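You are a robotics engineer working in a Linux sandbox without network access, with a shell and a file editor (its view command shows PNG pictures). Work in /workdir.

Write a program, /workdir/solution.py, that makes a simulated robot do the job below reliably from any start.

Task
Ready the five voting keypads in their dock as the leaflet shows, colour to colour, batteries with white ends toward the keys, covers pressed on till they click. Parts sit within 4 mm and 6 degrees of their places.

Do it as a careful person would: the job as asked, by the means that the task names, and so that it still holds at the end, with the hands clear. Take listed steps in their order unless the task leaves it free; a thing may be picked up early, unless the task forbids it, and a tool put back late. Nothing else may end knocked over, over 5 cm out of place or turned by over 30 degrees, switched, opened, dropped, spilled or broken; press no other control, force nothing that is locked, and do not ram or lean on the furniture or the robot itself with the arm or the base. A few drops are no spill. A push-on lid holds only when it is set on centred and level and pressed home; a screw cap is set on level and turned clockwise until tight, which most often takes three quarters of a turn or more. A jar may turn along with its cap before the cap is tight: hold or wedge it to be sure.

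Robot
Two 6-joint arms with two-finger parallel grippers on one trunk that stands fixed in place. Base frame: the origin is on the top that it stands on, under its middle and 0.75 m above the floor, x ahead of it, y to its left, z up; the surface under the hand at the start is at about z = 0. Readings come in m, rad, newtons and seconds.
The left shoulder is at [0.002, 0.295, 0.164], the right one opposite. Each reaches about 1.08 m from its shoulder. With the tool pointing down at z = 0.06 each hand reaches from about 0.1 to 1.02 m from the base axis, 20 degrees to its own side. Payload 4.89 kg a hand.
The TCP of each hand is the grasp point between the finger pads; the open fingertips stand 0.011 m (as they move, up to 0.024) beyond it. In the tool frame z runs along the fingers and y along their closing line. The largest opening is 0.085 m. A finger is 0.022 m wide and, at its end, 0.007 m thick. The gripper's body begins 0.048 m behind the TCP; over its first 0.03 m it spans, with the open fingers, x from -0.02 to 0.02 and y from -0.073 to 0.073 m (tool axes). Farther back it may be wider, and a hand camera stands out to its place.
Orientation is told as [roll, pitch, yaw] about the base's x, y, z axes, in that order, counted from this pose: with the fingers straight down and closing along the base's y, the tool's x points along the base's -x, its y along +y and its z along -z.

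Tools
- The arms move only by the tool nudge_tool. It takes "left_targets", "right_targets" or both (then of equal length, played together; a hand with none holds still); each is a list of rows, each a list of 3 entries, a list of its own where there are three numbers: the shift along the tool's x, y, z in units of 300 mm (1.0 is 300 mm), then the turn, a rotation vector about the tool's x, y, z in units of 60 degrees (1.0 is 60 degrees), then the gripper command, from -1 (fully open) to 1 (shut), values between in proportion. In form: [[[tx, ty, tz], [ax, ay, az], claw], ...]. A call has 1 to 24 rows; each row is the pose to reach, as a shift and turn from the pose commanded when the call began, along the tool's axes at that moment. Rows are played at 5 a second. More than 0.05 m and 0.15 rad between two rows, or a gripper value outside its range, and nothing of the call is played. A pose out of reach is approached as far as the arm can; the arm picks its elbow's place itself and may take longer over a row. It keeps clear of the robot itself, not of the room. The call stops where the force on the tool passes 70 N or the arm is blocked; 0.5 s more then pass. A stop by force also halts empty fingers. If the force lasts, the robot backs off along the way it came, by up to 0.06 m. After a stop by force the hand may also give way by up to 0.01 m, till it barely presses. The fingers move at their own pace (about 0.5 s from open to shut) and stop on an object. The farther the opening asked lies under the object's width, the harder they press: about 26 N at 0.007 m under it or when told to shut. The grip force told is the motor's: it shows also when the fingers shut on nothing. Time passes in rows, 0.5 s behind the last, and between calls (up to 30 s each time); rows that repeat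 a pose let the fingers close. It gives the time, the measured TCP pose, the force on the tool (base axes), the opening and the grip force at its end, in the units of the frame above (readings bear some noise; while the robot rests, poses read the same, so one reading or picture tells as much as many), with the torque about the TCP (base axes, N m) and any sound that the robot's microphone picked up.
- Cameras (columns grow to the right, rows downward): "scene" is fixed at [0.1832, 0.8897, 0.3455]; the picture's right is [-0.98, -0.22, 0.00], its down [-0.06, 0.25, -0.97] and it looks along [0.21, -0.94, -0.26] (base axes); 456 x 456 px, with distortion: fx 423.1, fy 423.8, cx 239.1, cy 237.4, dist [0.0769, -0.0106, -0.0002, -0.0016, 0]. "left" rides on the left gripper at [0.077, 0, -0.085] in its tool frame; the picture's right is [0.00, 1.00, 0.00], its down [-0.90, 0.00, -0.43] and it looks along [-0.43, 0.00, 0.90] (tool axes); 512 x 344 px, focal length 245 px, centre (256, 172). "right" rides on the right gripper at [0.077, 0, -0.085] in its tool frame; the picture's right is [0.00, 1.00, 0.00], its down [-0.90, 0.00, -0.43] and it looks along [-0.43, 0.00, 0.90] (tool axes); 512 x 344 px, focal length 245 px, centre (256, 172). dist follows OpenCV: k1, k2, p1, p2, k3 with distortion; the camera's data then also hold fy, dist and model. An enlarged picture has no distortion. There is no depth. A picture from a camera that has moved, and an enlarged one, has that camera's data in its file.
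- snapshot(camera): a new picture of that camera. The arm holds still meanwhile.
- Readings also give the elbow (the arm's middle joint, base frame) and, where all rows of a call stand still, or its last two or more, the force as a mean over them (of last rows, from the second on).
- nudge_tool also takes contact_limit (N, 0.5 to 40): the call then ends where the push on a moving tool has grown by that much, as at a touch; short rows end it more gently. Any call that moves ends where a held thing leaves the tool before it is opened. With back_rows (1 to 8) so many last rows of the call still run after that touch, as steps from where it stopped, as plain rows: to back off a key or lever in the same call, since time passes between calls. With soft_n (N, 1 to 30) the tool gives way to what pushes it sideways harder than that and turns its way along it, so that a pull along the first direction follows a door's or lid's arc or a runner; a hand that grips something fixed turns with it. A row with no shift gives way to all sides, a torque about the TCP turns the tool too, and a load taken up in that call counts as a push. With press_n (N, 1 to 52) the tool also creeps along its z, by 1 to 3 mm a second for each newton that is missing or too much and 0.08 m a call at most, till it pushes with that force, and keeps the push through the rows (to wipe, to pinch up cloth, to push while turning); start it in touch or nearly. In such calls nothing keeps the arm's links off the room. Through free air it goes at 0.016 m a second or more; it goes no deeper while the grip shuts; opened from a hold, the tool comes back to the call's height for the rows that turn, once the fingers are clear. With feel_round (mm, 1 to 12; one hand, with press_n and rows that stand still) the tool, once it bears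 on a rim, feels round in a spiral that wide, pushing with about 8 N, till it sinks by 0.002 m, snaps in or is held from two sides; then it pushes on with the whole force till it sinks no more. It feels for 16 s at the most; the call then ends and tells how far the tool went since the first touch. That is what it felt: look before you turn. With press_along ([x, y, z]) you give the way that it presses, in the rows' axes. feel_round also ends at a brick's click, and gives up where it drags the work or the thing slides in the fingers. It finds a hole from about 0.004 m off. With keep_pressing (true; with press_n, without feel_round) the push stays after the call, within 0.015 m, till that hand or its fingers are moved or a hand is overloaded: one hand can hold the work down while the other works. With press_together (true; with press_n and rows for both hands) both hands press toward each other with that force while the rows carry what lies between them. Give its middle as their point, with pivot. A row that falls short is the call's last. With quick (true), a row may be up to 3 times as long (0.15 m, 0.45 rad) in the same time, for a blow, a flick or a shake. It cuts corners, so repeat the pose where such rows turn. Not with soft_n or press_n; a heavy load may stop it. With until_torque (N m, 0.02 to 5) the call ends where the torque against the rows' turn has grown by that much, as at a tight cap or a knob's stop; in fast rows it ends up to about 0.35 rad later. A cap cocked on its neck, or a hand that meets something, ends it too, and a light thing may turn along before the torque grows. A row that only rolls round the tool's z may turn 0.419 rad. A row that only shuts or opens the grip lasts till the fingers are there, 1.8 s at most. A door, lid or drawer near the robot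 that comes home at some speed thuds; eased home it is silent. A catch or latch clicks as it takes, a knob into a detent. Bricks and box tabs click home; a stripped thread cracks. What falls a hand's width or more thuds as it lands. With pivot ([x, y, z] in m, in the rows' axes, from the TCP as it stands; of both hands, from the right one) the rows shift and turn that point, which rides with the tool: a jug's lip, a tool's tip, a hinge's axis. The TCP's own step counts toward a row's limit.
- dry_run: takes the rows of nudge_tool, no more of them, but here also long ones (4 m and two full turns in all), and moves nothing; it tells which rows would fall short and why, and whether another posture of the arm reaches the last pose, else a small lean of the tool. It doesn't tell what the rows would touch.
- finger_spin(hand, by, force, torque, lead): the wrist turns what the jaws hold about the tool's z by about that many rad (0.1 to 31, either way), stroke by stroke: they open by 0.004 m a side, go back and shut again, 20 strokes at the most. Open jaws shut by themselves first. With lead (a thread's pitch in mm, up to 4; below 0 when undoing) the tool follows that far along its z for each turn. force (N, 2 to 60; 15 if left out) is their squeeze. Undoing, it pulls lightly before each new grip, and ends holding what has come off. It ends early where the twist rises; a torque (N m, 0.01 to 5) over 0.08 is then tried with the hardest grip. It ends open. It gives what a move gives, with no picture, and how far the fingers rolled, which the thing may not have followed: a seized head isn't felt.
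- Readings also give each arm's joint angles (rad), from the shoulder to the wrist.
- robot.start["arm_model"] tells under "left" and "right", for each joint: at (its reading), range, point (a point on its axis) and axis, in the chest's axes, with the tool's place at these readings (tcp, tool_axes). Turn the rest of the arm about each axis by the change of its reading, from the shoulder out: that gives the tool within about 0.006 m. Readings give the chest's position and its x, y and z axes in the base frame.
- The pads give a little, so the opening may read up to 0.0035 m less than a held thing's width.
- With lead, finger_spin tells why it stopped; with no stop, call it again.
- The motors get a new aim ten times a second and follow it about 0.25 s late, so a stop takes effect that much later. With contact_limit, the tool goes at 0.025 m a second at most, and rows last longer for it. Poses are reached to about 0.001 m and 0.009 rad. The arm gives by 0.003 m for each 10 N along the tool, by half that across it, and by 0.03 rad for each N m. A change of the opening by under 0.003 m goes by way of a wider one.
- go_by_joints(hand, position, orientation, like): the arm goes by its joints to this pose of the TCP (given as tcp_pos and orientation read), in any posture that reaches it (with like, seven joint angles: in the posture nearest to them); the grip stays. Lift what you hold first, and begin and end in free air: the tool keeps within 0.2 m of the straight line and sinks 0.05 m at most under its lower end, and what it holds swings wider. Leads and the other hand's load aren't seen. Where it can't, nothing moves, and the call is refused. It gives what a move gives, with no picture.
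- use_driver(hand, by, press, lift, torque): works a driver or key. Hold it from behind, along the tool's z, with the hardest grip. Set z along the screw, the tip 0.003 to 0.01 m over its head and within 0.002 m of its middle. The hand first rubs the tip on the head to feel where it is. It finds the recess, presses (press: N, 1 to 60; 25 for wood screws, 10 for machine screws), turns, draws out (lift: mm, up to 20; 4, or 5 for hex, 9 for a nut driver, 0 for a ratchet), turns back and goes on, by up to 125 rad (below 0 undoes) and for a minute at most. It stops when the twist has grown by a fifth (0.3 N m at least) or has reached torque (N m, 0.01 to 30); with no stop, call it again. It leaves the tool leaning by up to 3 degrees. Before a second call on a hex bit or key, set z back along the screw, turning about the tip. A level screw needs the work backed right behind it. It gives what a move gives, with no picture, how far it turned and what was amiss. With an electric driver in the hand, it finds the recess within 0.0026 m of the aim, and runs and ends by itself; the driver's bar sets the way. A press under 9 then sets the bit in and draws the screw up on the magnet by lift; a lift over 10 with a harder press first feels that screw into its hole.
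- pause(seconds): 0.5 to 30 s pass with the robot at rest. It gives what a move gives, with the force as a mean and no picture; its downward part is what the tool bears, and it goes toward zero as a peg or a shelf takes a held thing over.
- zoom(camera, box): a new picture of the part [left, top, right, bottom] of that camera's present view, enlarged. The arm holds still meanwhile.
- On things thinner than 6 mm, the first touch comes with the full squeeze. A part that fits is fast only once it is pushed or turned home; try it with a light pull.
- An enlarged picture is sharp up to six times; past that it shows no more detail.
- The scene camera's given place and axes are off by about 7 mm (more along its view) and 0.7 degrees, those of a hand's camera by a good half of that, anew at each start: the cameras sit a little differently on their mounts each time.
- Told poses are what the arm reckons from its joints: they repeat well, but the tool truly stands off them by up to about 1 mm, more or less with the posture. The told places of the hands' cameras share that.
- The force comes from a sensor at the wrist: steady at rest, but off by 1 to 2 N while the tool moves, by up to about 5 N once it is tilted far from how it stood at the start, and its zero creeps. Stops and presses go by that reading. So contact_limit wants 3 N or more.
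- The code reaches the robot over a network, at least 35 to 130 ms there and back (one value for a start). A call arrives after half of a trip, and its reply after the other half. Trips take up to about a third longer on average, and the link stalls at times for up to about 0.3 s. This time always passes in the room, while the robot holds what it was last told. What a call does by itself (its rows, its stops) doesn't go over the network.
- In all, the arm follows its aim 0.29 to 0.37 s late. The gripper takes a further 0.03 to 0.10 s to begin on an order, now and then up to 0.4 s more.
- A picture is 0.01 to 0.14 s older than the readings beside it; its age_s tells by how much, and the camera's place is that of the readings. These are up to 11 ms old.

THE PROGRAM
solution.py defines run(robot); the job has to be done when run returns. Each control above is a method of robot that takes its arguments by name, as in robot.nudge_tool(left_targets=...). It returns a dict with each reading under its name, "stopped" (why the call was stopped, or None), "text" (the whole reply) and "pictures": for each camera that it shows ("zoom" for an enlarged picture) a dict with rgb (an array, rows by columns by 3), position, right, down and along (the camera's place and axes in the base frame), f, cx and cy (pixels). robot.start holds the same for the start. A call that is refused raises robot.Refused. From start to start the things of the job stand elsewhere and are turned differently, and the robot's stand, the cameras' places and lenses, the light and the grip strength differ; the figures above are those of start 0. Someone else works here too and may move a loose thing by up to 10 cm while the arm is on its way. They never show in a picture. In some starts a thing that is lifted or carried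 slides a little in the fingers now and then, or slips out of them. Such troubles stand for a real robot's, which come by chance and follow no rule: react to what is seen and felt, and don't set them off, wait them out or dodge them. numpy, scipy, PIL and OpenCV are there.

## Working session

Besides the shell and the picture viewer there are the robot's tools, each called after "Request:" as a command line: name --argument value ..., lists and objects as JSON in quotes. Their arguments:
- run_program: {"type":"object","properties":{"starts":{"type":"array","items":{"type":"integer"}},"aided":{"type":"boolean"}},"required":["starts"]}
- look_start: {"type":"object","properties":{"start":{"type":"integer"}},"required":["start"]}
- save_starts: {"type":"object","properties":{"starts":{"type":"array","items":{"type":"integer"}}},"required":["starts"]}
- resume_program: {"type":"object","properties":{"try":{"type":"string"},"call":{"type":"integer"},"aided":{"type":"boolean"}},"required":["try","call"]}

Start 0 reads:
clock: 0.0
left_tcp_pos: [0.5594, 0.0427, 0.2553]
left_orientation: [0.0, 0.0, 0.0]
left_contact_force: [0.0, 0.0, 0.0]
left_torque: [0.0, 0.0, 0.0]
left_grip_width: 0.0851
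left_finger_force: 0.0
left_joint angles: [0.431, 0.3, 0.0, 1.456, 1.756, 1.571, 0.431]
left_elbow: [0.1719, 0.361, 0.5699]
right_tcp_pos: [0.582, -0.5359, 0.3211]
right_orientation: [0.0, 0.0, 0.0]
right_contact_force: [0.0, 0.0, 0.0]
right_torque: [0.0, 0.0, 0.0]
right_grip_width: 0.0851
right_finger_force: 0.0
right_joint angles: [-0.471, 0.063, 0.0, 1.573, 1.634, 1.571, -0.471]
right_elbow: [0.087, -0.4259, 0.588]
chest position: [-0.0, 0.0002, 0.1641]
chest axes: [[1.0, -0.0002, 0.0], [0.0002, 1.0, 0.0], [0.0, 0.0, 1.0]]
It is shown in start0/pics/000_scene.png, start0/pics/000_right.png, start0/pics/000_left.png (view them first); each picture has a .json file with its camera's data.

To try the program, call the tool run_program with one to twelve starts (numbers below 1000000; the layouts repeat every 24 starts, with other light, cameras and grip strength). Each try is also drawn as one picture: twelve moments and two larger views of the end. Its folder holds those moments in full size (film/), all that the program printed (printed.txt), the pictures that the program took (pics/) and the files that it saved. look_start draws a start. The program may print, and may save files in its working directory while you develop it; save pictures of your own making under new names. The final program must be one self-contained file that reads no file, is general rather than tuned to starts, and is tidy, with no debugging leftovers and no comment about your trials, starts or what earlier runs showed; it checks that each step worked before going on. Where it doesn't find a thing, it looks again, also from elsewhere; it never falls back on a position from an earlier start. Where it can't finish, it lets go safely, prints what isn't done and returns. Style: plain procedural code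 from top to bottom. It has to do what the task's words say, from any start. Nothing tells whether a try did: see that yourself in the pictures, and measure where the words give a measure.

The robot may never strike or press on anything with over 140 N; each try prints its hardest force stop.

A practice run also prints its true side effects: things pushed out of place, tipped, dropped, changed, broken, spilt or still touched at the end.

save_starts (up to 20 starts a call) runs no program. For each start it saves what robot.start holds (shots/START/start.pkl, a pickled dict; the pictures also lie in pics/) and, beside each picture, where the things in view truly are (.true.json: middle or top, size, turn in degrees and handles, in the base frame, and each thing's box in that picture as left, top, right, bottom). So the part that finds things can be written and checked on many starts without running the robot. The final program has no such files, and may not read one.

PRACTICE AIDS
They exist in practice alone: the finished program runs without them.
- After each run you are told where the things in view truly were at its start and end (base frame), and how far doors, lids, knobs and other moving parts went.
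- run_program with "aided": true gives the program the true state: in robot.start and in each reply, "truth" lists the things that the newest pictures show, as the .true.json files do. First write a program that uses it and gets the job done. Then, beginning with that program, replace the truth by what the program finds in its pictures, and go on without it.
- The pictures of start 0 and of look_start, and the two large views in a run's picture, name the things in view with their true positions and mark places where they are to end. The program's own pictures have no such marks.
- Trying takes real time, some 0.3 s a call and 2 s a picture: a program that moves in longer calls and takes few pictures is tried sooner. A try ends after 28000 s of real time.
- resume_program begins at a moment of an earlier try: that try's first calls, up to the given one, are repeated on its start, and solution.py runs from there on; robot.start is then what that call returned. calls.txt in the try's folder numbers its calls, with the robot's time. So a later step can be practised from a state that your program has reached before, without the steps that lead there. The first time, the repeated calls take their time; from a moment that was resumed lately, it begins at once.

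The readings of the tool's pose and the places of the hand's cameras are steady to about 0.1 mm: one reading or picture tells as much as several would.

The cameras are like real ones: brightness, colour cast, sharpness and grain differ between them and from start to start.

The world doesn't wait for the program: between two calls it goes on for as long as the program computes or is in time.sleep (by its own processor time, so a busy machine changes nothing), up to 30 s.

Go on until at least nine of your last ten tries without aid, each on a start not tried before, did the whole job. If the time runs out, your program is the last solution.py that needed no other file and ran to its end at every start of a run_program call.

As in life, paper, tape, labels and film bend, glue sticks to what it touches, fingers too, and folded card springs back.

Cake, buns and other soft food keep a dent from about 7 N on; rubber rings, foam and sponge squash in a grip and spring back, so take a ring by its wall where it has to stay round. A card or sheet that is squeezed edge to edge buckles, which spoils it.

```bash
cd /workdir; ls -laR . | head -50; for f in start0/pics/*.json; do echo $f; cat $f; echo; done; nproc; free -g; python3 -c "import numpy, scipy, cv2, PIL, sys; print(sys.version, numpy.__version__, scipy.__version__, cv2.__version__, PIL.__version__)"
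```

```text
.:
total 16
drwxr-xr-x  4 agent agent 4096 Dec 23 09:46 .
drwxr-xr-x 22 root  root  4096 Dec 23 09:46 ..
drwxr-xr-x  2 agent agent 4096 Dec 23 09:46 pics
drwxr-xr-x  3 agent agent 4096 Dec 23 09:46 start0

./pics:
total 8
drwxr-xr-x 2 agent agent 4096 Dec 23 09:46 .
drwxr-xr-x 4 agent agent 4096 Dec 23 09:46 ..

./start0:
total 12
drwxr-xr-x 3 agent agent 4096 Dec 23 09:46 .
drwxr-xr-x 4 agent agent 4096 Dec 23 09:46 ..
drwxr-xr-x 2 agent agent 4096 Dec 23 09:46 pics

./start0/pics:
total 804
drwxr-xr-x 2 agent agent   4096 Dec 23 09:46 .
drwxr-xr-x 3 agent agent   4096 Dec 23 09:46 ..
-rw-r--r-- 1 agent agent    196 Jan  1  1970 000_left.json
-rw-r--r-- 1 agent agent 246970 Jan  1  1970 000_left.png
-rw-r--r-- 1 agent agent    195 Jan  1  1970 000_right.json
-rw-r--r-- 1 agent agent 258795 Jan  1  1970 000_right.png
-rw-r--r-- 1 agent agent    278 Jan  1  1970 000_scene.json
-rw-r--r-- 1 agent agent 286733 Jan  1  1970 000_scene.png
start0/pics/000_left.json
{"position": [0.4831, 0.0431, 0.3405], "right": [0.0008, 1.0, 0.0002], "down": [0.9027, -0.0009, 0.4303], "along": [0.4303, -0.0002, -0.9027], "f": 244.9, "cx": 256.0, "cy": 172.0, "age_s": 0.025}
start0/pics/000_right.json
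{"position": [0.504, -0.5361, 0.4052], "right": [0.0002, 1.0, 0.0007], "down": [0.9024, -0.0005, 0.4309], "along": [0.4309, 0.0006, -0.9024], "f": 244.9, "cx": 256.0, "cy": 172.0, "age_s": 0.021}
start0/pics/000_scene.json
{"position": [0.1832, 0.8897, 0.3455], "right": [-0.9753, -0.2207, 0.0], "down": [-0.0571, 0.2522, -0.966], "along": [0.2132, -0.9422, -0.2586], "f": 423.1, "cx": 239.1, "cy": 237.4, "fy": 423.8, "dist": [0.0769, -0.0106, -0.0002, -0.0016, 0], "model": "radial", "age_s": 0.084}
2
               total        used        free      shared  buff/cache   available
Mem:               3           0           3           0           0           3
Swap:              0           0           0
3.13.15 (main, Aug  5 2026, 12:25:43) [GCC 15.3.0] 2.3.5 1.16.1 4.12.0 12.3.0
```

View /workdir/start0/pics/000_scene.png

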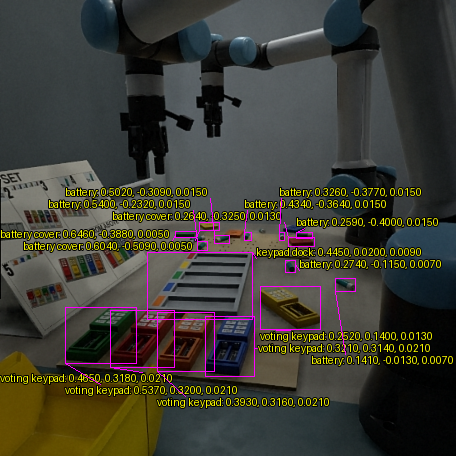

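View /workdir/start0/pics/000_left.png

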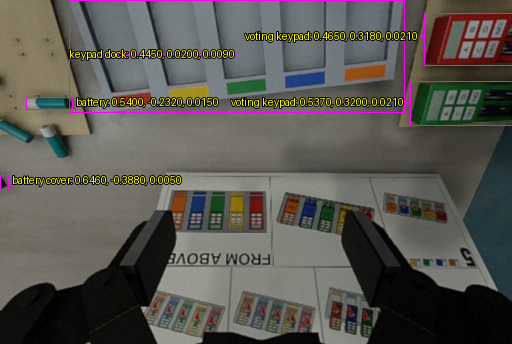

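View /workdir/start0/pics/000_right.png

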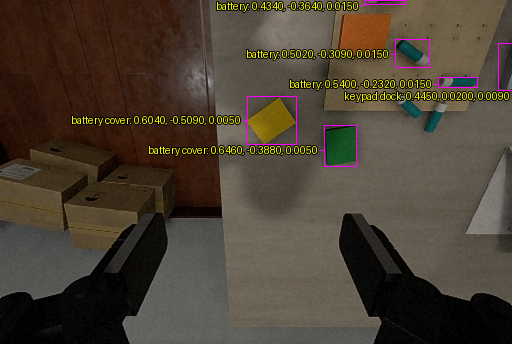

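Request:
save_starts --starts '[0,1,2,3,4,5,6,7,8,9,10,11]'

```text
shots/0: start.pkl, pics/000_scene.true.json, pics/000_right.true.json, pics/000_left.true.json
shots/1: start.pkl, pics/000_scene.true.json, pics/000_right.true.json, pics/000_left.true.json
shots/2: start.pkl, pics/000_scene.true.json, pics/000_right.true.json, pics/000_left.true.json
shots/3: start.pkl, pics/000_scene.true.json, pics/000_right.true.json, pics/000_left.true.json
shots/4: start.pkl, pics/000_scene.true.json, pics/000_right.true.json, pics/000_left.true.json
shots/5: start.pkl, pics/000_scene.true.json, pics/000_right.true.json, pics/000_left.true.json
shots/6: start.pkl, pics/000_scene.true.json, pics/000_right.true.json, pics/000_left.true.json
shots/7: start.pkl, pics/000_scene.true.json, pics/000_right.true.json, pics/000_left.true.json
shots/8: start.pkl, pics/000_scene.true.json, pics/000_right.true.json, pics/000_left.true.json
shots/9: start.pkl, pics/000_scene.true.json, pics/000_right.true.json, pics/000_left.true.json
shots/10: start.pkl, pics/000_scene.true.json, pics/000_right.true.json, pics/000_left.true.json
shots/11: start.pkl, pics/000_scene.true.json, pics/000_right.true.json, pics/000_left.true.json
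```

Request:
look_start --start 1

```text
clock: 0.0
left_tcp_pos: [0.5778, 0.1456, 0.2716]
left_orientation: [0.0, 0.0, 0.0]
left_contact_force: [0.0, 0.0, 0.0]
left_torque: [0.0, 0.0, 0.0]
left_grip_width: 0.0851
left_finger_force: 0.0
left_joint angles: [0.257, 0.199, 0.0, 1.545, 1.744, 1.571, 0.257]
left_elbow: [0.1399, 0.3919, 0.5809]
right_tcp_pos: [0.6465, -0.3459, 0.3259]
right_orientation: [0.0, 0.0, 0.0]
right_contact_force: [0.0, 0.0, 0.0]
right_torque: [0.0, 0.0, 0.0]
right_grip_width: 0.0851
right_finger_force: 0.1
right_joint angles: [-0.103, 0.199, 0.0, 1.405, 1.604, 1.571, -0.103]
right_elbow: [0.1441, -0.422, 0.581]
chest position: [-0.0, 0.0001, 0.1639]
chest axes: [[1.0, 0.0, 0.0], [0.0, 1.0, 0.0], [0.0, 0.0, 1.0]]
pictures: runs/002_start1/pics/000_scene.png, runs/002_start1/pics/000_right.png, runs/002_start1/pics/000_left.png
```

```bash
cd /workdir; ls -R shots/0; cat shots/0/pics/000_scene.true.json; echo; cat shots/0/pics/000_right.true.json; echo; python3 -c "
import pickle
d=pickle.load(open('shots/0/start.pkl','rb'))
for k,v in d.items():
    if k=='pictures':
        for c,p in v.items(): print(c,{a:(b if a!='rgb' else b.shape) for a,b in p.items()})
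    else: print(k,':',v)
"
```

```text
shots/0:
pics
start.pkl

shots/0/pics:
000_left.json
000_left.png
000_left.true.json
000_right.json
000_right.png
000_right.true.json
000_scene.json
000_scene.png
000_scene.true.json
{"time_s": 0.0, "things": [{"name": "keypad dock", "centre": [0.445, 0.02, 0.009], "size": [0.37, 0.17, 0.018], "yaw": 96.0, "tilt": 0, "foot_top_z": [0.0, 0.018], "box": [147, 252, 252, 319]}, {"name": "voting keypad", "centre": [0.465, 0.318, 0.021], "size": [0.136, 0.05, 0.026], "yaw": -89.0, "tilt": 0, "foot_top_z": [0.008, 0.034], "box": [110, 310, 174, 367]}, {"name": "voting keypad", "centre": [0.252, 0.14, 0.013], "size": [0.136, 0.05, 0.026], "yaw": -51.0, "tilt": 0, "foot_top_z": [0.0, 0.026], "box": [260, 286, 320, 329]}, {"name": "voting keypad", "centre": [0.537, 0.32, 0.021], "size": [0.136, 0.05, 0.026], "yaw": -89.0, "tilt": 0, "foot_top_z": [0.008, 0.034], "box": [65, 307, 136, 363]}, {"name": "voting keypad", "centre": [0.321, 0.314, 0.021], "size": [0.136, 0.05, 0.026], "yaw": -89.0, "tilt": 0, "foot_top_z": [0.008, 0.034], "box": [205, 316, 254, 376]}, {"name": "voting keypad", "centre": [0.393, 0.316, 0.021], "size": [0.136, 0.05, 0.026], "yaw": -89.0, "tilt": 0, "foot_top_z": [0.008, 0.034], "box": [157, 312, 214, 371]}, {"name": "battery", "centre": [0.274, -0.115, 0.007], "size": [0.05, 0.014, 0.014], "yaw": -72.0, "tilt": 0, "foot_top_z": [0.0, 0.014], "box": [285, 260, 295, 272]}, {"name": "battery", "centre": [0.259, -0.4, 0.015], "size": [0.05, 0.014, 0.014], "yaw": 177.0, "tilt": 0, "foot_top_z": [0.008, 0.022], "box": [296, 232, 312, 238]}, {"name": "battery cover", "centre": [0.264, -0.325, 0.013], "size": [0.064, 0.05, 0.011], "yaw": -161.0, "tilt": 0, "foot_top_z": [0.008, 0.019], "box": [288, 237, 314, 246]}, {"name":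 "battery", "centre": [0.434, -0.364, 0.015], "size": [0.05, 0.014, 0.014], "yaw": -87.0, "tilt": 0, "foot_top_z": [0.008, 0.022], "box": [244, 232, 251, 240]}, {"name": "battery", "centre": [0.326, -0.377, 0.015], "size": [0.05, 0.014, 0.014], "yaw": 100.0, "tilt": 0, "foot_top_z": [0.008, 0.022], "box": [279, 232, 284, 240]}, {"name": "battery cover", "centre": [0.604, -0.509, 0.005], "size": [0.064, 0.05, 0.011], "yaw": -54.0, "tilt": 0, "foot_top_z": [0.0, 0.011], "box": [199, 222, 219, 230]}, {"name": "battery", "centre": [0.54, -0.232, 0.015], "size": [0.05, 0.014, 0.014], "yaw": -90.0, "tilt": 0, "foot_top_z": [0.008, 0.022], "box": [197, 241, 207, 250]}, {"name": "battery", "centre": [0.141, -0.013, 0.007], "size": [0.05, 0.014, 0.014], "yaw": 129.0, "tilt": 0, "foot_top_z": [0.0, 0.014], "box": [335, 278, 355, 291]}, {"name": "battery cover", "centre": [0.646, -0.388, 0.005], "size": [0.064, 0.05, 0.011], "yaw": 10.0, "tilt": 0, "foot_top_z": [0.0, 0.011], "box": [175, 231, 196, 237]}, {"name": "battery", "centre": [0.502, -0.309, 0.015], "size": [0.05, 0.014, 0.014], "yaw": 61.0, "tilt": 0, "foot_top_z": [0.008, 0.022], "box": [214, 235, 229, 243]}]}
{"time_s": 0.0, "things": [{"name": "keypad dock", "centre": [0.445, 0.02, 0.009], "size": [0.37, 0.17, 0.018], "yaw": 96.0, "tilt": 0, "foot_top_z": [0.0, 0.018], "box": [498, 43, 512, 90]}, {"name": "voting keypad", "centre": [0.465, 0.318, 0.021], "size": [0.136, 0.05, 0.026], "yaw": -89.0, "tilt": 0, "foot_top_z": [0.008, 0.034]}, {"name": "voting keypad", "centre": [0.252, 0.14, 0.013], "size": [0.136, 0.05, 0.026], "yaw": -51.0, "tilt": 0, "foot_top_z": [0.0, 0.026]}, {"name": "voting keypad", "centre": [0.537, 0.32, 0.021], "size": [0.136, 0.05, 0.026], "yaw": -89.0, "tilt": 0, "foot_top_z": [0.008, 0.034]},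 {"name": "voting keypad", "centre": [0.321, 0.314, 0.021], "size": [0.136, 0.05, 0.026], "yaw": -89.0, "tilt": 0, "foot_top_z": [0.008, 0.034]}, {"name": "voting keypad", "centre": [0.393, 0.316, 0.021], "size": [0.136, 0.05, 0.026], "yaw": -89.0, "tilt": 0, "foot_top_z": [0.008, 0.034]}, {"name": "battery", "centre": [0.274, -0.115, 0.007], "size": [0.05, 0.014, 0.014], "yaw": -72.0, "tilt": 0, "foot_top_z": [0.0, 0.014]}, {"name": "battery", "centre": [0.259, -0.4, 0.015], "size": [0.05, 0.014, 0.014], "yaw": 177.0, "tilt": 0, "foot_top_z": [0.008, 0.022]}, {"name": "battery cover", "centre": [0.264, -0.325, 0.013], "size": [0.064, 0.05, 0.011], "yaw": -161.0, "tilt": 0, "foot_top_z": [0.008, 0.019]}, {"name": "battery", "centre": [0.434, -0.364, 0.015], "size": [0.05, 0.014, 0.014], "yaw": -87.0, "tilt": 0, "foot_top_z": [0.008, 0.022], "box": [365, 0, 405, 4]}, {"name": "battery", "centre": [0.326, -0.377, 0.015], "size": [0.05, 0.014, 0.014], "yaw": 100.0, "tilt": 0, "foot_top_z": [0.008, 0.022]}, {"name": "battery cover", "centre": [0.604, -0.509, 0.005], "size": [0.064, 0.05, 0.011], "yaw": -54.0, "tilt": 0, "foot_top_z": [0.0, 0.011], "box": [247, 96, 296, 144]}, {"name": "battery", "centre": [0.54, -0.232, 0.015], "size": [0.05, 0.014, 0.014], "yaw": -90.0, "tilt": 0, "foot_top_z": [0.008, 0.022], "box": [438, 77, 477, 87]}, {"name": "battery", "centre": [0.141, -0.013, 0.007], "size": [0.05, 0.014, 0.014], "yaw": 129.0, "tilt": 0, "foot_top_z": [0.0, 0.014]}, {"name": "battery cover", "centre": [0.646, -0.388, 0.005], "size": [0.064, 0.05, 0.011], "yaw": 10.0, "tilt": 0, "foot_top_z": [0.0, 0.011], "box": [324, 125, 356, 166]}, {"name": "battery", "centre": [0.502, -0.309, 0.015], "size": [0.05, 0.014, 0.014], "yaw": 61.0, "tilt": 0, "foot_top_z": [0.008, 0.022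], "box": [395, 39, 429, 67]}]}
stopped : None
text : clock: 0.0
left_tcp_pos: [0.5594, 0.0427, 0.2553]
left_orientation: [0.0, 0.0, 0.0]
left_contact_force: [0.0, 0.0, 0.0]
left_torque: [0.0, 0.0, 0.0]
left_grip_width: 0.0851
left_finger_force: 0.0
left_joint angles: [0.431, 0.3, 0.0, 1.456, 1.756, 1.571, 0.431]
left_elbow: [0.1719, 0.361, 0.5699]
right_tcp_pos: [0.582, -0.5359, 0.3211]
right_orientation: [0.0, 0.0, 0.0]
right_contact_force: [0.0, 0.0, 0.0]
right_torque: [0.0, 0.0, 0.0]
right_grip_width: 0.0851
right_finger_force: 0.0
right_joint angles: [-0.471, 0.063, 0.0, 1.573, 1.634, 1.571, -0.471]
right_elbow: [0.087, -0.4259, 0.588]
chest position: [-0.0, 0.0002, 0.1641]
chest axes: [[1.0, -0.0002, 0.0], [0.0002, 1.0, 0.0], [0.0, 0.0, 1.0]]
clock : 0.0
left_tcp_pos : [0.5594, 0.0427, 0.2553]
left_orientation : [0.0, 0.0, 0.0]
left_contact_force : [0.0, 0.0, 0.0]
left_torque : [0.0, 0.0, 0.0]
left_grip_width : 0.0851
left_finger_force : 0.0
left_joint angles : [0.431, 0.3, 0.0, 1.456, 1.756, 1.571, 0.431]
left_elbow : [0.1719, 0.361, 0.5699]
right_tcp_pos : [0.582, -0.5359, 0.3211]
right_orientation : [0.0, 0.0, 0.0]
right_contact_force : [0.0, 0.0, 0.0]
right_torque : [0.0, 0.0, 0.0]
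right_grip_width : 0.0851
right_finger_force : 0.0
right_joint angles : [-0.471, 0.063, 0.0, 1.573, 1.634, 1.571, -0.471]
right_elbow : [0.087, -0.4259, 0.588]
chest position : [-0.0, 0.0002, 0.1641]
chest axes : [[1.0, -0.0002, 0.0], [0.0002, 1.0, 0.0], [0.0, 0.0, 1.0]]
scene {'position': array([0.1832, 0.8897, 0.3455]), 'right': array([-0.9753, -0.2207,  0.    ]), 'down': array([-0.0571,  0.2522, -0.966 ]), 'along': array([ 0.2132, -0.9422, -0.2586]), 'f': 423.1, 'cx': 239.1, 'cy': 237.4, 'fy': 423.8, 'dist': array([ 0.0769, -0.0106, -0.0002, -0.0016,  0.    ]), 'model': 'radial', 'age_s': 0.084, 'rgb': (456, 456, 3)}
right {'position': array([ 0.504 , -0.5361,  0.4052]), 'right': array([2.e-04, 1.e+00, 7.e-04]), 'down': array([ 9.024e-01, -5.000e-04,  4.309e-01]), 'along': array([ 4.309e-01,  6.000e-04, -9.024e-01]), 'f': 244.9, 'cx': 256.0, 'cy': 172.0, 'age_s': 0.021, 'rgb': (344, 512, 3)}
left {'position': array([0.4831, 0.0431, 0.3405]), 'right': array([8.e-04, 1.e+00, 2.e-04]), 'down': array([ 9.027e-01, -9.000e-04,  4.303e-01]), 'along': array([ 4.303e-01, -2.000e-04, -9.027e-01]), 'f': 244.9, 'cx': 256.0, 'cy': 172.0, 'age_s': 0.025, 'rgb': (344, 512, 3)}
arm_model : {'left': {'at': [0.43092, 0.30089, 0.0, 1.4556, 1.75615, 1.57062, 0.43075], 'range': [[-2.96706, 2.96706], [-1.65806, 1.95477], [0.0, 0.0], [0.03491, 2.86234], [-1.15192, 4.76475], [-2.96706, 2.96706], [-3.05433, 3.05433]], 'point': [[0.06, 0.42, 0.0], [0.0024, 0.2946, 0.0], [0.0024, 0.2946, 0.0], [0.1715, 0.361, 0.4059], [0.5216, 0.2001, 0.3336], [0.4685, 0.0847, 0.3336], [0.5594, 0.043, 0.2335]], 'axis': [[0.0, 0.0, -1.0], [0.4177, 0.9086, 0.0], [0.0, 0.0, 0.0], [0.4177, 0.9086, 0.0], [-0.4177, -0.9086, 0.0], [0.9086, -0.4177, -0.0004], [0.0004, 0.0001, 1.0]], 'slides': [False, False, False, False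, False, False, False], 'tcp': [0.5593, 0.0429, 0.0915], 'tool_axes': [[-1.0, 0.0001, 0.0004], [0.0001, 1.0, -0.0001], [-0.0004, -0.0001, -1.0]]}, 'right': {'at': [-0.47176, 0.06248, 0.0, 1.57219, 1.6345, 1.57027, -0.47176], 'range': [[-2.96706, 2.96706], [-1.65806, 1.95477], [0.0, 0.0], [0.03491, 2.86234], [-1.15192, 4.76475], [-2.96706, 2.96706], [-3.05433, 3.05433]], 'point': [[0.06, -0.42, 0.0], [0.1227, -0.2971, 0.0], [0.1227, -0.2971, 0.0], [0.0868, -0.4258, 0.4242], [0.4353, -0.6036, 0.3992], [0.493, -0.4904, 0.3992], [0.5821, -0.5358, 0.2992]], 'axis': [[0.0, 0.0, 1.0], [0.4544, 0.8908, 0.0], [0.0, 0.0, 0.0], [0.4544, 0.8908, 0.0], [-0.4544, -0.8908, 0.0], [-0.8908, 0.4544, 0.0001], [0.0002, 0.0005, -1.0]], 'slides': [False, False, False, False, False, False, False], 'tcp': [0.5821, -0.5358, 0.1572], 'tool_axes': [[-1.0, 0.0, -0.0002], [0.0, 1.0, 0.0005], [0.0002, 0.0005, -1.0]]}}
```

View /workdir/runs/002_start1/pics/000_scene.png

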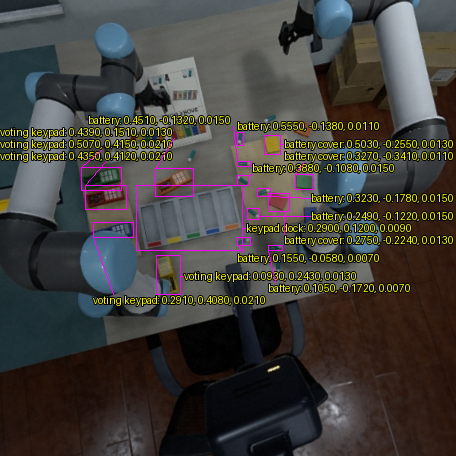

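Request:
save_starts --starts '[12,13,14,15,16,17,18,19,20,21,22,23]'

```text
shots/12: start.pkl, pics/000_scene.true.json, pics/000_right.true.json, pics/000_left.true.json
shots/13: start.pkl, pics/000_scene.true.json, pics/000_right.true.json, pics/000_left.true.json
shots/14: start.pkl, pics/000_scene.true.json, pics/000_right.true.json, pics/000_left.true.json
shots/15: start.pkl, pics/000_scene.true.json, pics/000_right.true.json, pics/000_left.true.json
shots/16: start.pkl, pics/000_scene.true.json, pics/000_right.true.json, pics/000_left.true.json
shots/17: start.pkl, pics/000_scene.true.json, pics/000_right.true.json, pics/000_left.true.json
shots/18: start.pkl, pics/000_scene.true.json, pics/000_right.true.json, pics/000_left.true.json
shots/19: start.pkl, pics/000_scene.true.json, pics/000_right.true.json, pics/000_left.true.json
shots/20: start.pkl, pics/000_scene.true.json, pics/000_right.true.json, pics/000_left.true.json
shots/21: start.pkl, pics/000_scene.true.json, pics/000_right.true.json, pics/000_left.true.json
shots/22: start.pkl, pics/000_scene.true.json, pics/000_right.true.json, pics/000_left.true.json
shots/23: start.pkl, pics/000_scene.true.json, pics/000_right.true.json, pics/000_left.true.json
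```

```bash
cd /workdir; mkdir -p tmp; cat > tools_montage.py <<'E'
import pickle, numpy as np, cv2, sys
for cam in ['scene','left','right']:
  for part,rng in enumerate([range(0,12)]):
    ims=[]
    for s in rng:
        d=pickle.load(open(f'shots/{s}/start.pkl','rb'))
        im=d['pictures'][cam]['rgb'].copy()
        cv2.putText(im,str(s),(5,25),0,0.8,(255,255,0),2)
        ims.append(im)
    print([i.shape for i in ims])
    H=max(i.shape[0] for i in ims); W=max(i.shape[1] for i in ims)
    ims=[np.pad(i,((0,H-i.shape[0]),(0,W-i.shape[1]),(0,0))) for i in ims]
    m=np.vstack([np.hstack(ims[i:i+4]) for i in range(0,12,4)])
    cv2.imwrite(f'tmp/m_{cam}_{part}.png',m[...,::-1])
E
python3 tools_montage.py
```

```text
[(456, 456, 3), (456, 456, 3), (456, 456, 3), (456, 456, 3), (456, 456, 3), (456, 456, 3), (456, 456, 3), (456, 456, 3), (456, 456, 3), (456, 456, 3), (456, 456, 3), (456, 456, 3)]
[(344, 512, 3), (344, 512, 3), (344, 512, 3), (344, 512, 3), (344, 512, 3), (344, 512, 3), (344, 512, 3), (344, 512, 3), (344, 512, 3), (344, 512, 3), (344, 512, 3), (344, 512, 3)]
[(344, 512, 3), (344, 512, 3), (344, 512, 3), (344, 512, 3), (344, 512, 3), (344, 512, 3), (344, 512, 3), (344, 512, 3), (344, 512, 3), (344, 512, 3), (344, 512, 3), (344, 512, 3)]
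```

View /workdir/tmp/m_scene_0.png

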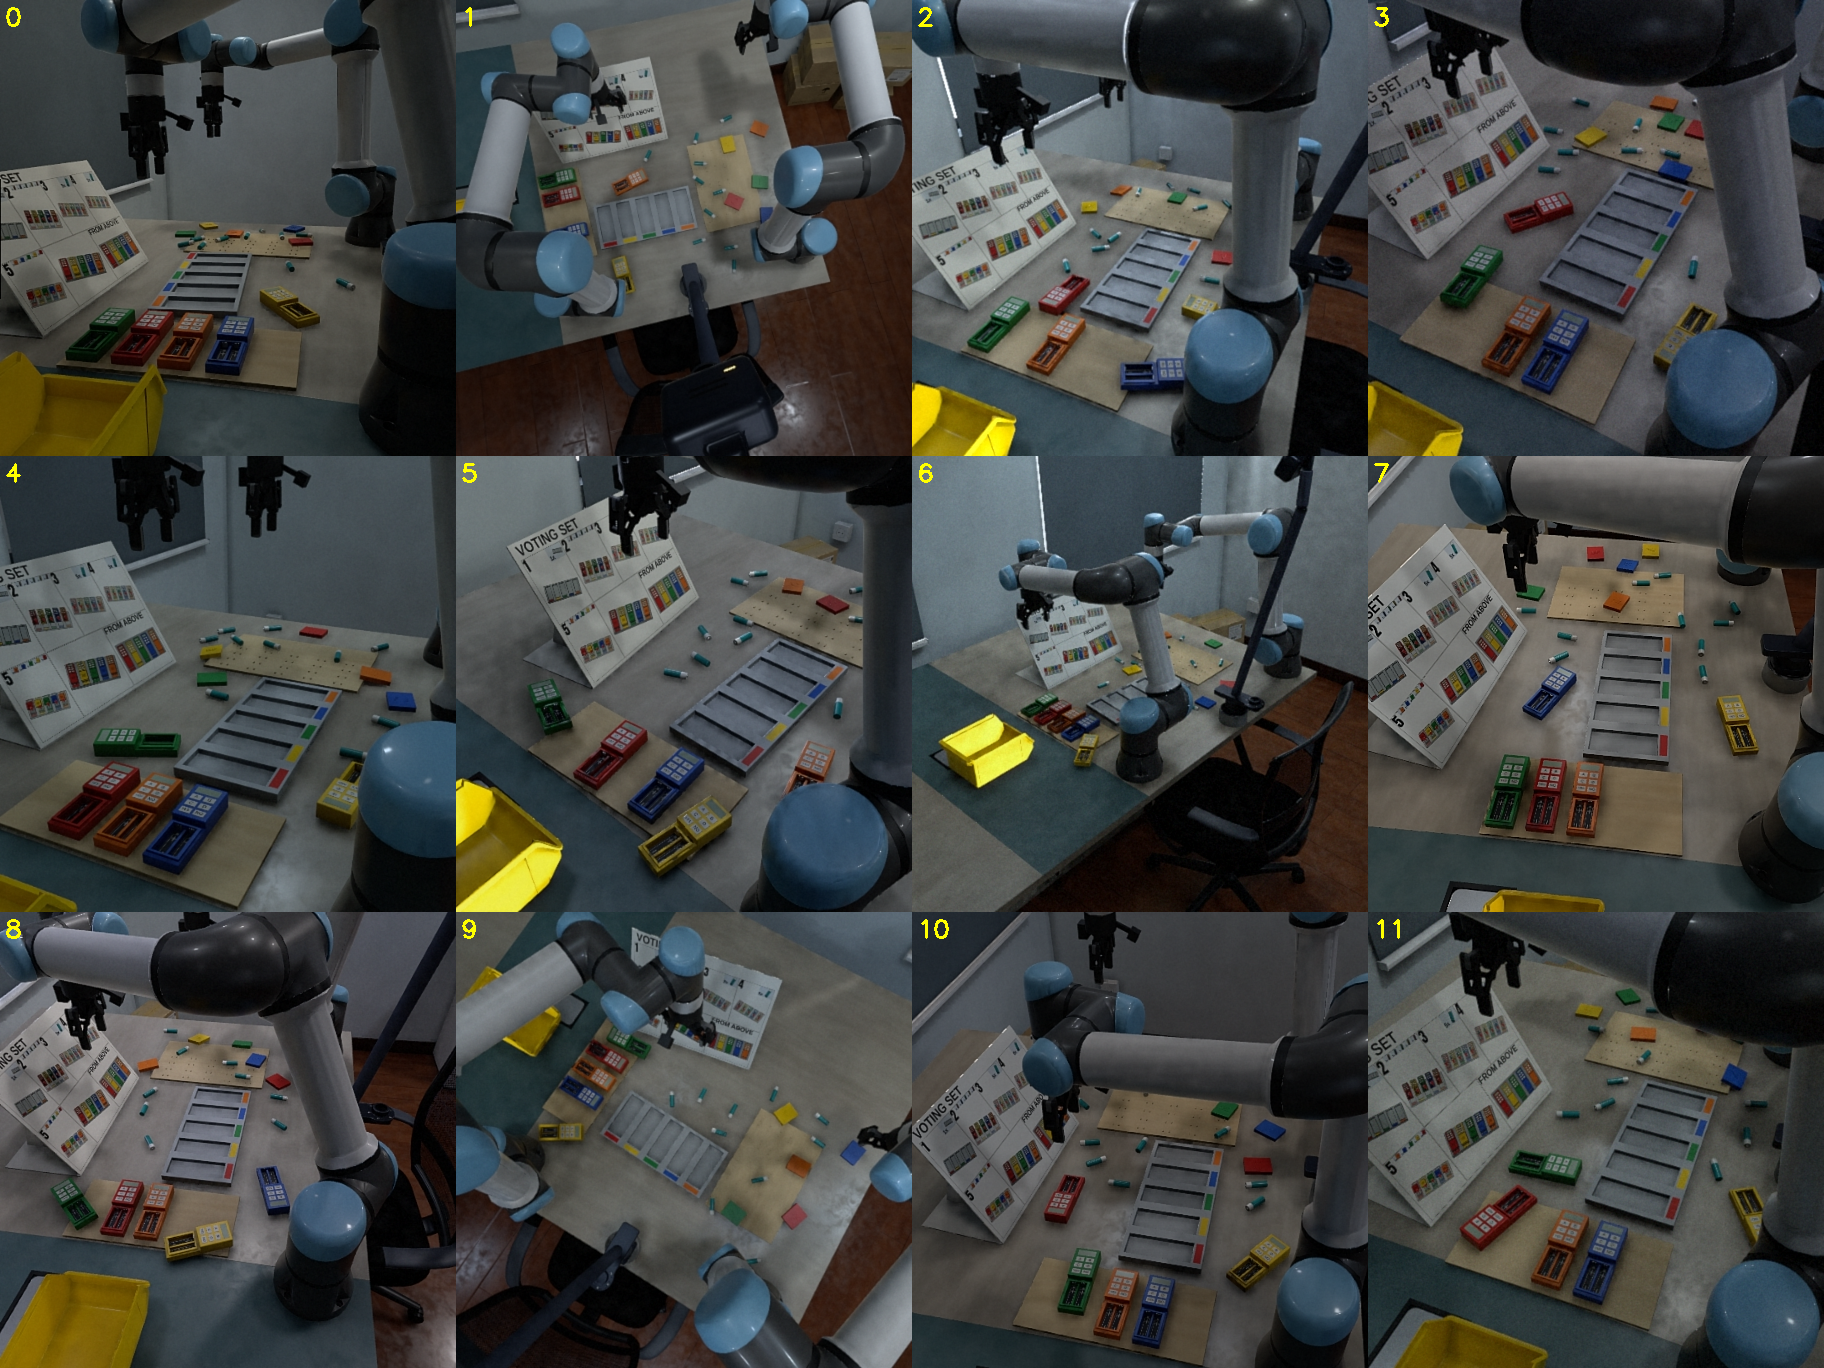

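View /workdir/tmp/m_left_0.png

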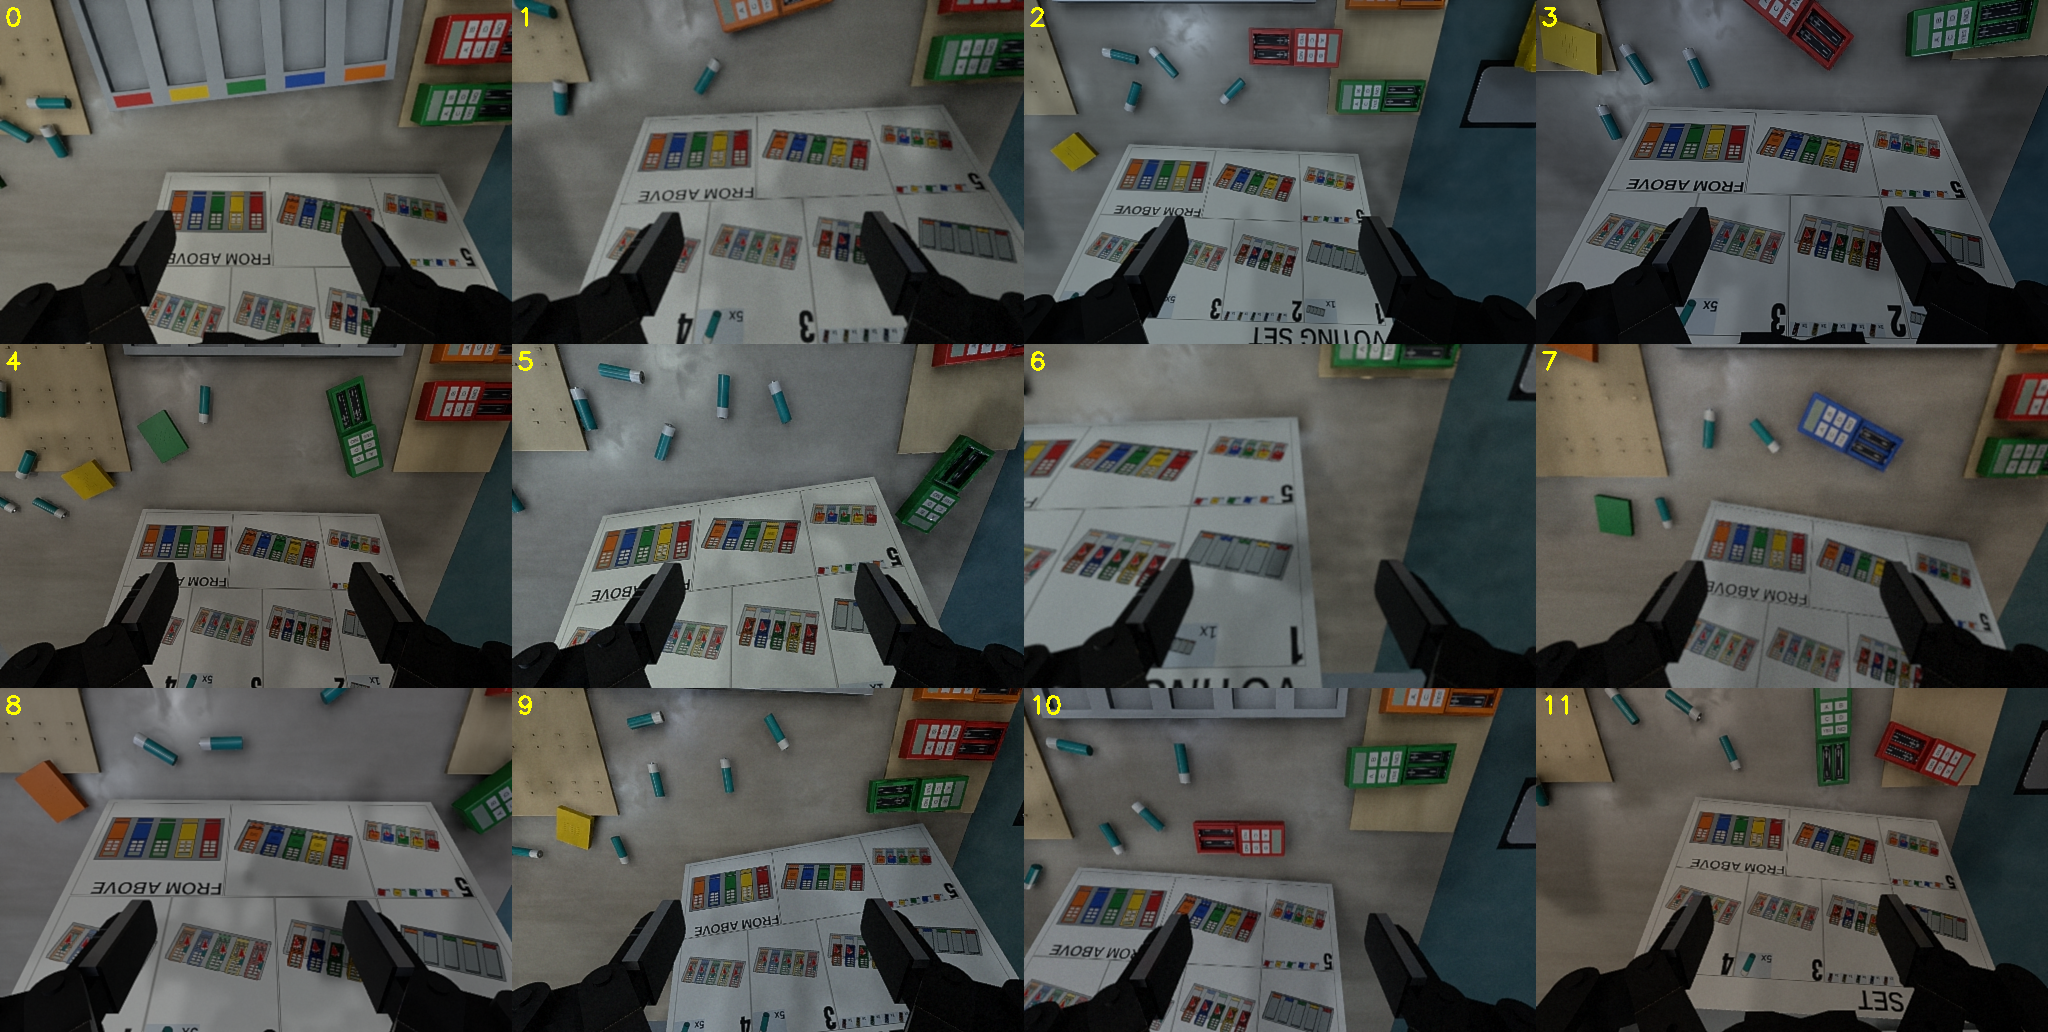

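```bash
cd /workdir; cat > tools_layout.py <<'E'
import json, numpy as np, cv2, pickle
tiles=[]
for s in range(24):
    th={}
    for c in ['scene','left','right']:
        for t in json.load(open(f'shots/{s}/pics/000_{c}.true.json'))['things']:
            th[(t['name'],tuple(t['centre']))]=t
    th=list(th.values())
    d=pickle.load(open(f'shots/{s}/start.pkl','rb'))
    from collections import Counter
    cnt=Counter(t['name'] for t in th)
    dock=[t for t in th if 'dock' in t['name']]
    print(s,dict(cnt),[(t['centre'],t['yaw']) for t in dock], 'tilts',[(t['name'],t['tilt']) for t in th if t['tilt']], d['arm_model']['left']['point'][0],d['arm_model']['right']['point'][0], d['chest position'], d['left_tcp_pos'], d['right_tcp_pos'])
    im=np.full((330,480,3),255,np.uint8)
    P=lambda x,y:(int(240-y*340),int(300-x*340))
    for t in th:
        a=np.radians(t['yaw']);u=np.array([np.cos(a),np.sin(a)]);v=np.array([-u[1],u[0]]);c=np.array(t['centre'][:2])
        pts=[P(*(c+u*i*t['size'][0]/2+v*j*t['size'][1]/2)) for i,j in [(1,1),(1,-1),(-1,-1),(-1,1)]]
        col={'keypad dock':(0,0,0),'voting keypad':(0,0,255),'battery':(0,150,0),'battery cover':(255,0,0)}.get(t['name'],(255,0,255))
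        cv2.polylines(im,[np.array(pts)],True,col,2 if t['foot_top_z'][0]>0.004 else 1)
    for h in ['left','right']:
        p=d['arm_model'][h]['point'][0]; cv2.circle(im,P(p[0],p[1]),int(0.075*340),(100,100,100),1)
    cv2.putText(im,str(s),(5,25),0,0.8,(0,0,0),2)
    tiles.append(im)
m=np.vstack([np.hstack(tiles[i:i+4]) for i in range(0,24,4)])
cv2.imwrite('tmp/layouts.png',m)
E
python3 tools_layout.py
```

```text
0 {'keypad dock': 1, 'voting keypad': 5, 'battery': 7, 'battery cover': 3} [([0.445, 0.02, 0.009], 96.0)] tilts [] [0.06, 0.42, 0.0] [0.06, -0.42, 0.0] [-0.0, 0.0002, 0.1641] [0.5594, 0.0427, 0.2553] [0.582, -0.5359, 0.3211]
1 {'keypad dock': 1, 'voting keypad': 5, 'battery': 7, 'battery cover': 3} [([0.29, 0.12, 0.009], -90.0)] tilts [('battery', 113), ('battery', 129), ('battery cover', 9), ('battery', 156)] [0.06, 0.42, 0.0] [0.06, -0.42, 0.0] [-0.0, 0.0001, 0.1639] [0.5778, 0.1456, 0.2716] [0.6465, -0.3459, 0.3259]
2 {'keypad dock': 1, 'voting keypad': 5, 'battery': 7, 'battery cover': 3} [([0.34, 0.07, 0.009], -90.0)] tilts [('voting keypad', 4), ('voting keypad', 4)] [0.06, 0.42, 0.0] [0.06, -0.42, 0.0] [0.0001, -0.0001, 0.164] [0.5721, 0.2007, 0.3431] [0.6725, -0.4158, 0.2838]
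3 {'keypad dock': 1, 'voting keypad': 5, 'battery': 7, 'battery cover': 3} [([0.34, 0.07, 0.009], -90.0)] tilts [('voting keypad', 7), ('battery', 10), ('battery', 158)] [0.06, 0.42, 0.0] [0.06, -0.42, 0.0] [0.0, -0.0, 0.1639] [0.6412, 0.0899, 0.2741] [0.5726, -0.3492, 0.3048]
4 {'keypad dock': 1, 'voting keypad': 5, 'battery': 7, 'battery cover': 3} [([0.34, 0.07, 0.009], -90.0)] tilts [('battery cover', 10)] [0.06, 0.42, 0.0] [0.06, -0.42, 0.0] [0.0002, -0.0001, 0.1641] [0.5579, 0.0614, 0.3168] [0.4905, -0.2724, 0.2929]
5 {'keypad dock': 1, 'voting keypad': 5, 'battery': 9, 'battery cover': 1} [([0.34, 0.07, 0.009], -90.0)] tilts [('voting keypad', 4)] [0.06, 0.42, 0.0] [0.06, -0.42, 0.0] [0.0, 0.0001, 0.164] [0.6005, 0.1091, 0.2689] [0.48, -0.3714, 0.2807]
6 {'keypad dock': 1, 'voting keypad': 5, 'battery': 7, 'battery cover': 3} [([0.339, 0.118, 0.009], -95.0)] tilts [('battery', 85), ('battery', 11)] [0.06, 0.42, 0.0] [0.06, -0.42, 0.0] [0.0001, 0.0, 0.1638] [0.6841, 0.2919, 0.2597] [0.5759, -0.2238, 0.2585]
7 {'keypad dock': 1, 'voting keypad': 5, 'battery': 7, 'battery cover': 3} [([0.344, 0.084, 0.009], -90.0)] tilts [] [0.06, 0.42, 0.0] [0.06, -0.42, 0.0] [0.0, -0.0002, 0.1641] [0.5597, 0.0385, 0.2696] [0.5109, -0.4269, 0.3391]
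8 {'keypad dock': 1, 'voting keypad': 5, 'battery': 7, 'battery cover': 3} [([0.343, 0.024, 0.009], -90.0)] tilts [('voting keypad', 7), ('battery cover', 8), ('battery cover', 14)] [0.06, 0.42, 0.0] [0.06, -0.42, 0.0] [-0.0, -0.0, 0.164] [0.6222, -0.004, 0.2499] [0.4684, -0.4764, 0.2523]
9 {'keypad dock': 1, 'voting keypad': 5, 'battery': 7, 'battery cover': 3} [([0.329, 0.061, 0.009], -92.0)] tilts [('voting keypad', 5), ('battery cover', 9), ('battery cover', 8)] [0.06, 0.42, 0.0] [0.06, -0.42, 0.0] [-0.0, 0.0, 0.1639] [0.5514, 0.1037, 0.3235] [0.5496, -0.442, 0.2629]
10 {'keypad dock': 1, 'voting keypad': 5, 'battery': 7, 'battery cover': 3} [([0.34, 0.07, 0.009], -90.0)] tilts [('battery', 5)] [0.06, 0.42, 0.0] [0.06, -0.42, 0.0] [0.0001, -0.0001, 0.164] [0.5332, 0.1721, 0.2807] [0.6117, -0.3809, 0.3183]
11 {'keypad dock': 1, 'voting keypad': 5, 'battery': 8, 'battery cover': 2} [([0.285, 0.022, 0.009], -90.0)] tilts [('battery', 13)] [0.06, 0.42, 0.0] [0.06, -0.42, 0.0] [0.0001, -0.0002, 0.164] [0.5531, 0.0944, 0.3306] [0.5775, -0.4377, 0.326]
12 {'keypad dock': 1, 'voting keypad': 5, 'battery': 7, 'battery cover': 3} [([0.29, 0.12, 0.009], -90.0)] tilts [('battery cover', 10), ('battery', 13)] [0.06, 0.42, 0.0] [0.06, -0.42, 0.0] [-0.0001, 0.0001, 0.164] [0.4974, 0.2593, 0.3337] [0.5324, -0.177, 0.2698]
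13 {'keypad dock': 1, 'voting keypad': 5, 'battery': 7, 'battery cover': 3} [([0.35, 0.075, 0.009], -89.0)] tilts [('voting keypad', 12), ('battery', 14), ('battery', 165)] [0.06, 0.42, 0.0] [0.06, -0.42, 0.0] [0.0002, 0.0001, 0.164] [0.5523, 0.0986, 0.2657] [0.5902, -0.4858, 0.3262]
14 {'keypad dock': 1, 'voting keypad': 5, 'battery': 7, 'battery cover': 3} [([0.275, 0.085, 0.009], 149.0)] tilts [('battery', 84), ('battery', 15)] [0.06, 0.42, 0.0] [0.06, -0.42, 0.0] [0.0001, -0.0001, 0.1641] [0.5402, 0.1515, 0.3449] [0.6889, -0.3007, 0.2587]
15 {'keypad dock': 1, 'voting keypad': 5, 'battery': 7, 'battery cover': 3} [([0.34, -0.03, 0.009], -90.0)] tilts [('battery', 14)] [0.06, 0.42, 0.0] [0.06, -0.42, 0.0] [0.0001, 0.0001, 0.1641] [0.386, -0.0426, 0.319] [0.5364, -0.5487, 0.2812]
16 {'keypad dock': 1, 'voting keypad': 5, 'battery': 7, 'battery cover': 3} [([0.34, 0.07, 0.009], -90.0)] tilts [('battery', 158), ('battery', 10), ('battery cover', 7), ('battery', 96)] [0.06, 0.42, 0.0] [0.06, -0.42, 0.0] [0.0001, 0.0001, 0.164] [0.5328, 0.1762, 0.3472] [0.5132, -0.2275, 0.3171]
17 {'keypad dock': 1, 'voting keypad': 5, 'battery': 6, 'battery cover': 4} [([0.34, -0.03, 0.009], -90.0)] tilts [('voting keypad', 4), ('voting keypad', 6), ('battery cover', 8)] [0.06, 0.42, 0.0] [0.06, -0.42, 0.0] [0.0001, -0.0002, 0.1639] [0.5526, 0.0958, 0.2858] [0.6138, -0.398, 0.3209]
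18 {'keypad dock': 1, 'voting keypad': 5, 'battery': 7, 'battery cover': 3} [([0.34, 0.067, 0.009], -91.0)] tilts [('voting keypad', 5), ('battery', 3), ('battery', 112), ('battery', 4), ('battery', 170)] [0.06, 0.42, 0.0] [0.06, -0.42, 0.0] [0.0, 0.0001, 0.1638] [0.5521, 0.1001, 0.2812] [0.4763, -0.2962, 0.3407]
19 {'keypad dock': 1, 'voting keypad': 5, 'battery': 7, 'battery cover': 3} [([0.316, 0.113, 0.009], -90.0)] tilts [('battery', 158)] [0.06, 0.42, 0.0] [0.06, -0.42, 0.0] [0.0, -0.0001, 0.1641] [0.5678, 0.2416, 0.2432] [0.5679, -0.2494, 0.2755]
20 {'keypad dock': 1, 'voting keypad': 5, 'battery': 7, 'battery cover': 3} [([0.34, 0.07, 0.009], -90.0)] tilts [('voting keypad', 6)] [0.06, 0.42, 0.0] [0.06, -0.42, 0.0] [0.0, -0.0001, 0.164] [0.622, 0.2461, 0.2834] [0.5056, -0.2415, 0.3246]
21 {'keypad dock': 1, 'voting keypad': 5, 'battery': 7, 'battery cover': 3} [([0.306, 0.056, 0.009], -179.0)] tilts [('battery', 180)] [0.06, 0.42, 0.0] [0.06, -0.42, 0.0] [0.0, -0.0, 0.1641] [0.4736, -0.0253, 0.2441] [0.4836, -0.595, 0.3465]
22 {'keypad dock': 1, 'voting keypad': 5, 'battery': 7, 'battery cover': 3} [([0.319, 0.116, 0.009], -91.0)] tilts [('voting keypad', 10), ('battery', 9), ('battery', 105)] [0.06, 0.42, 0.0] [0.06, -0.42, 0.0] [-0.0001, 0.0, 0.1641] [0.5183, 0.214, 0.2743] [0.5324, -0.269, 0.2739]
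23 {'keypad dock': 1, 'voting keypad': 5, 'battery': 7, 'battery cover': 3} [([0.401, 0.057, 0.009], 178.0)] tilts [] [0.06, 0.42, 0.0] [0.06, -0.42, 0.0] [0.0002, 0.0, 0.1639] [0.5485, 0.1152, 0.2519] [0.5097, -0.4384, 0.2618]
```

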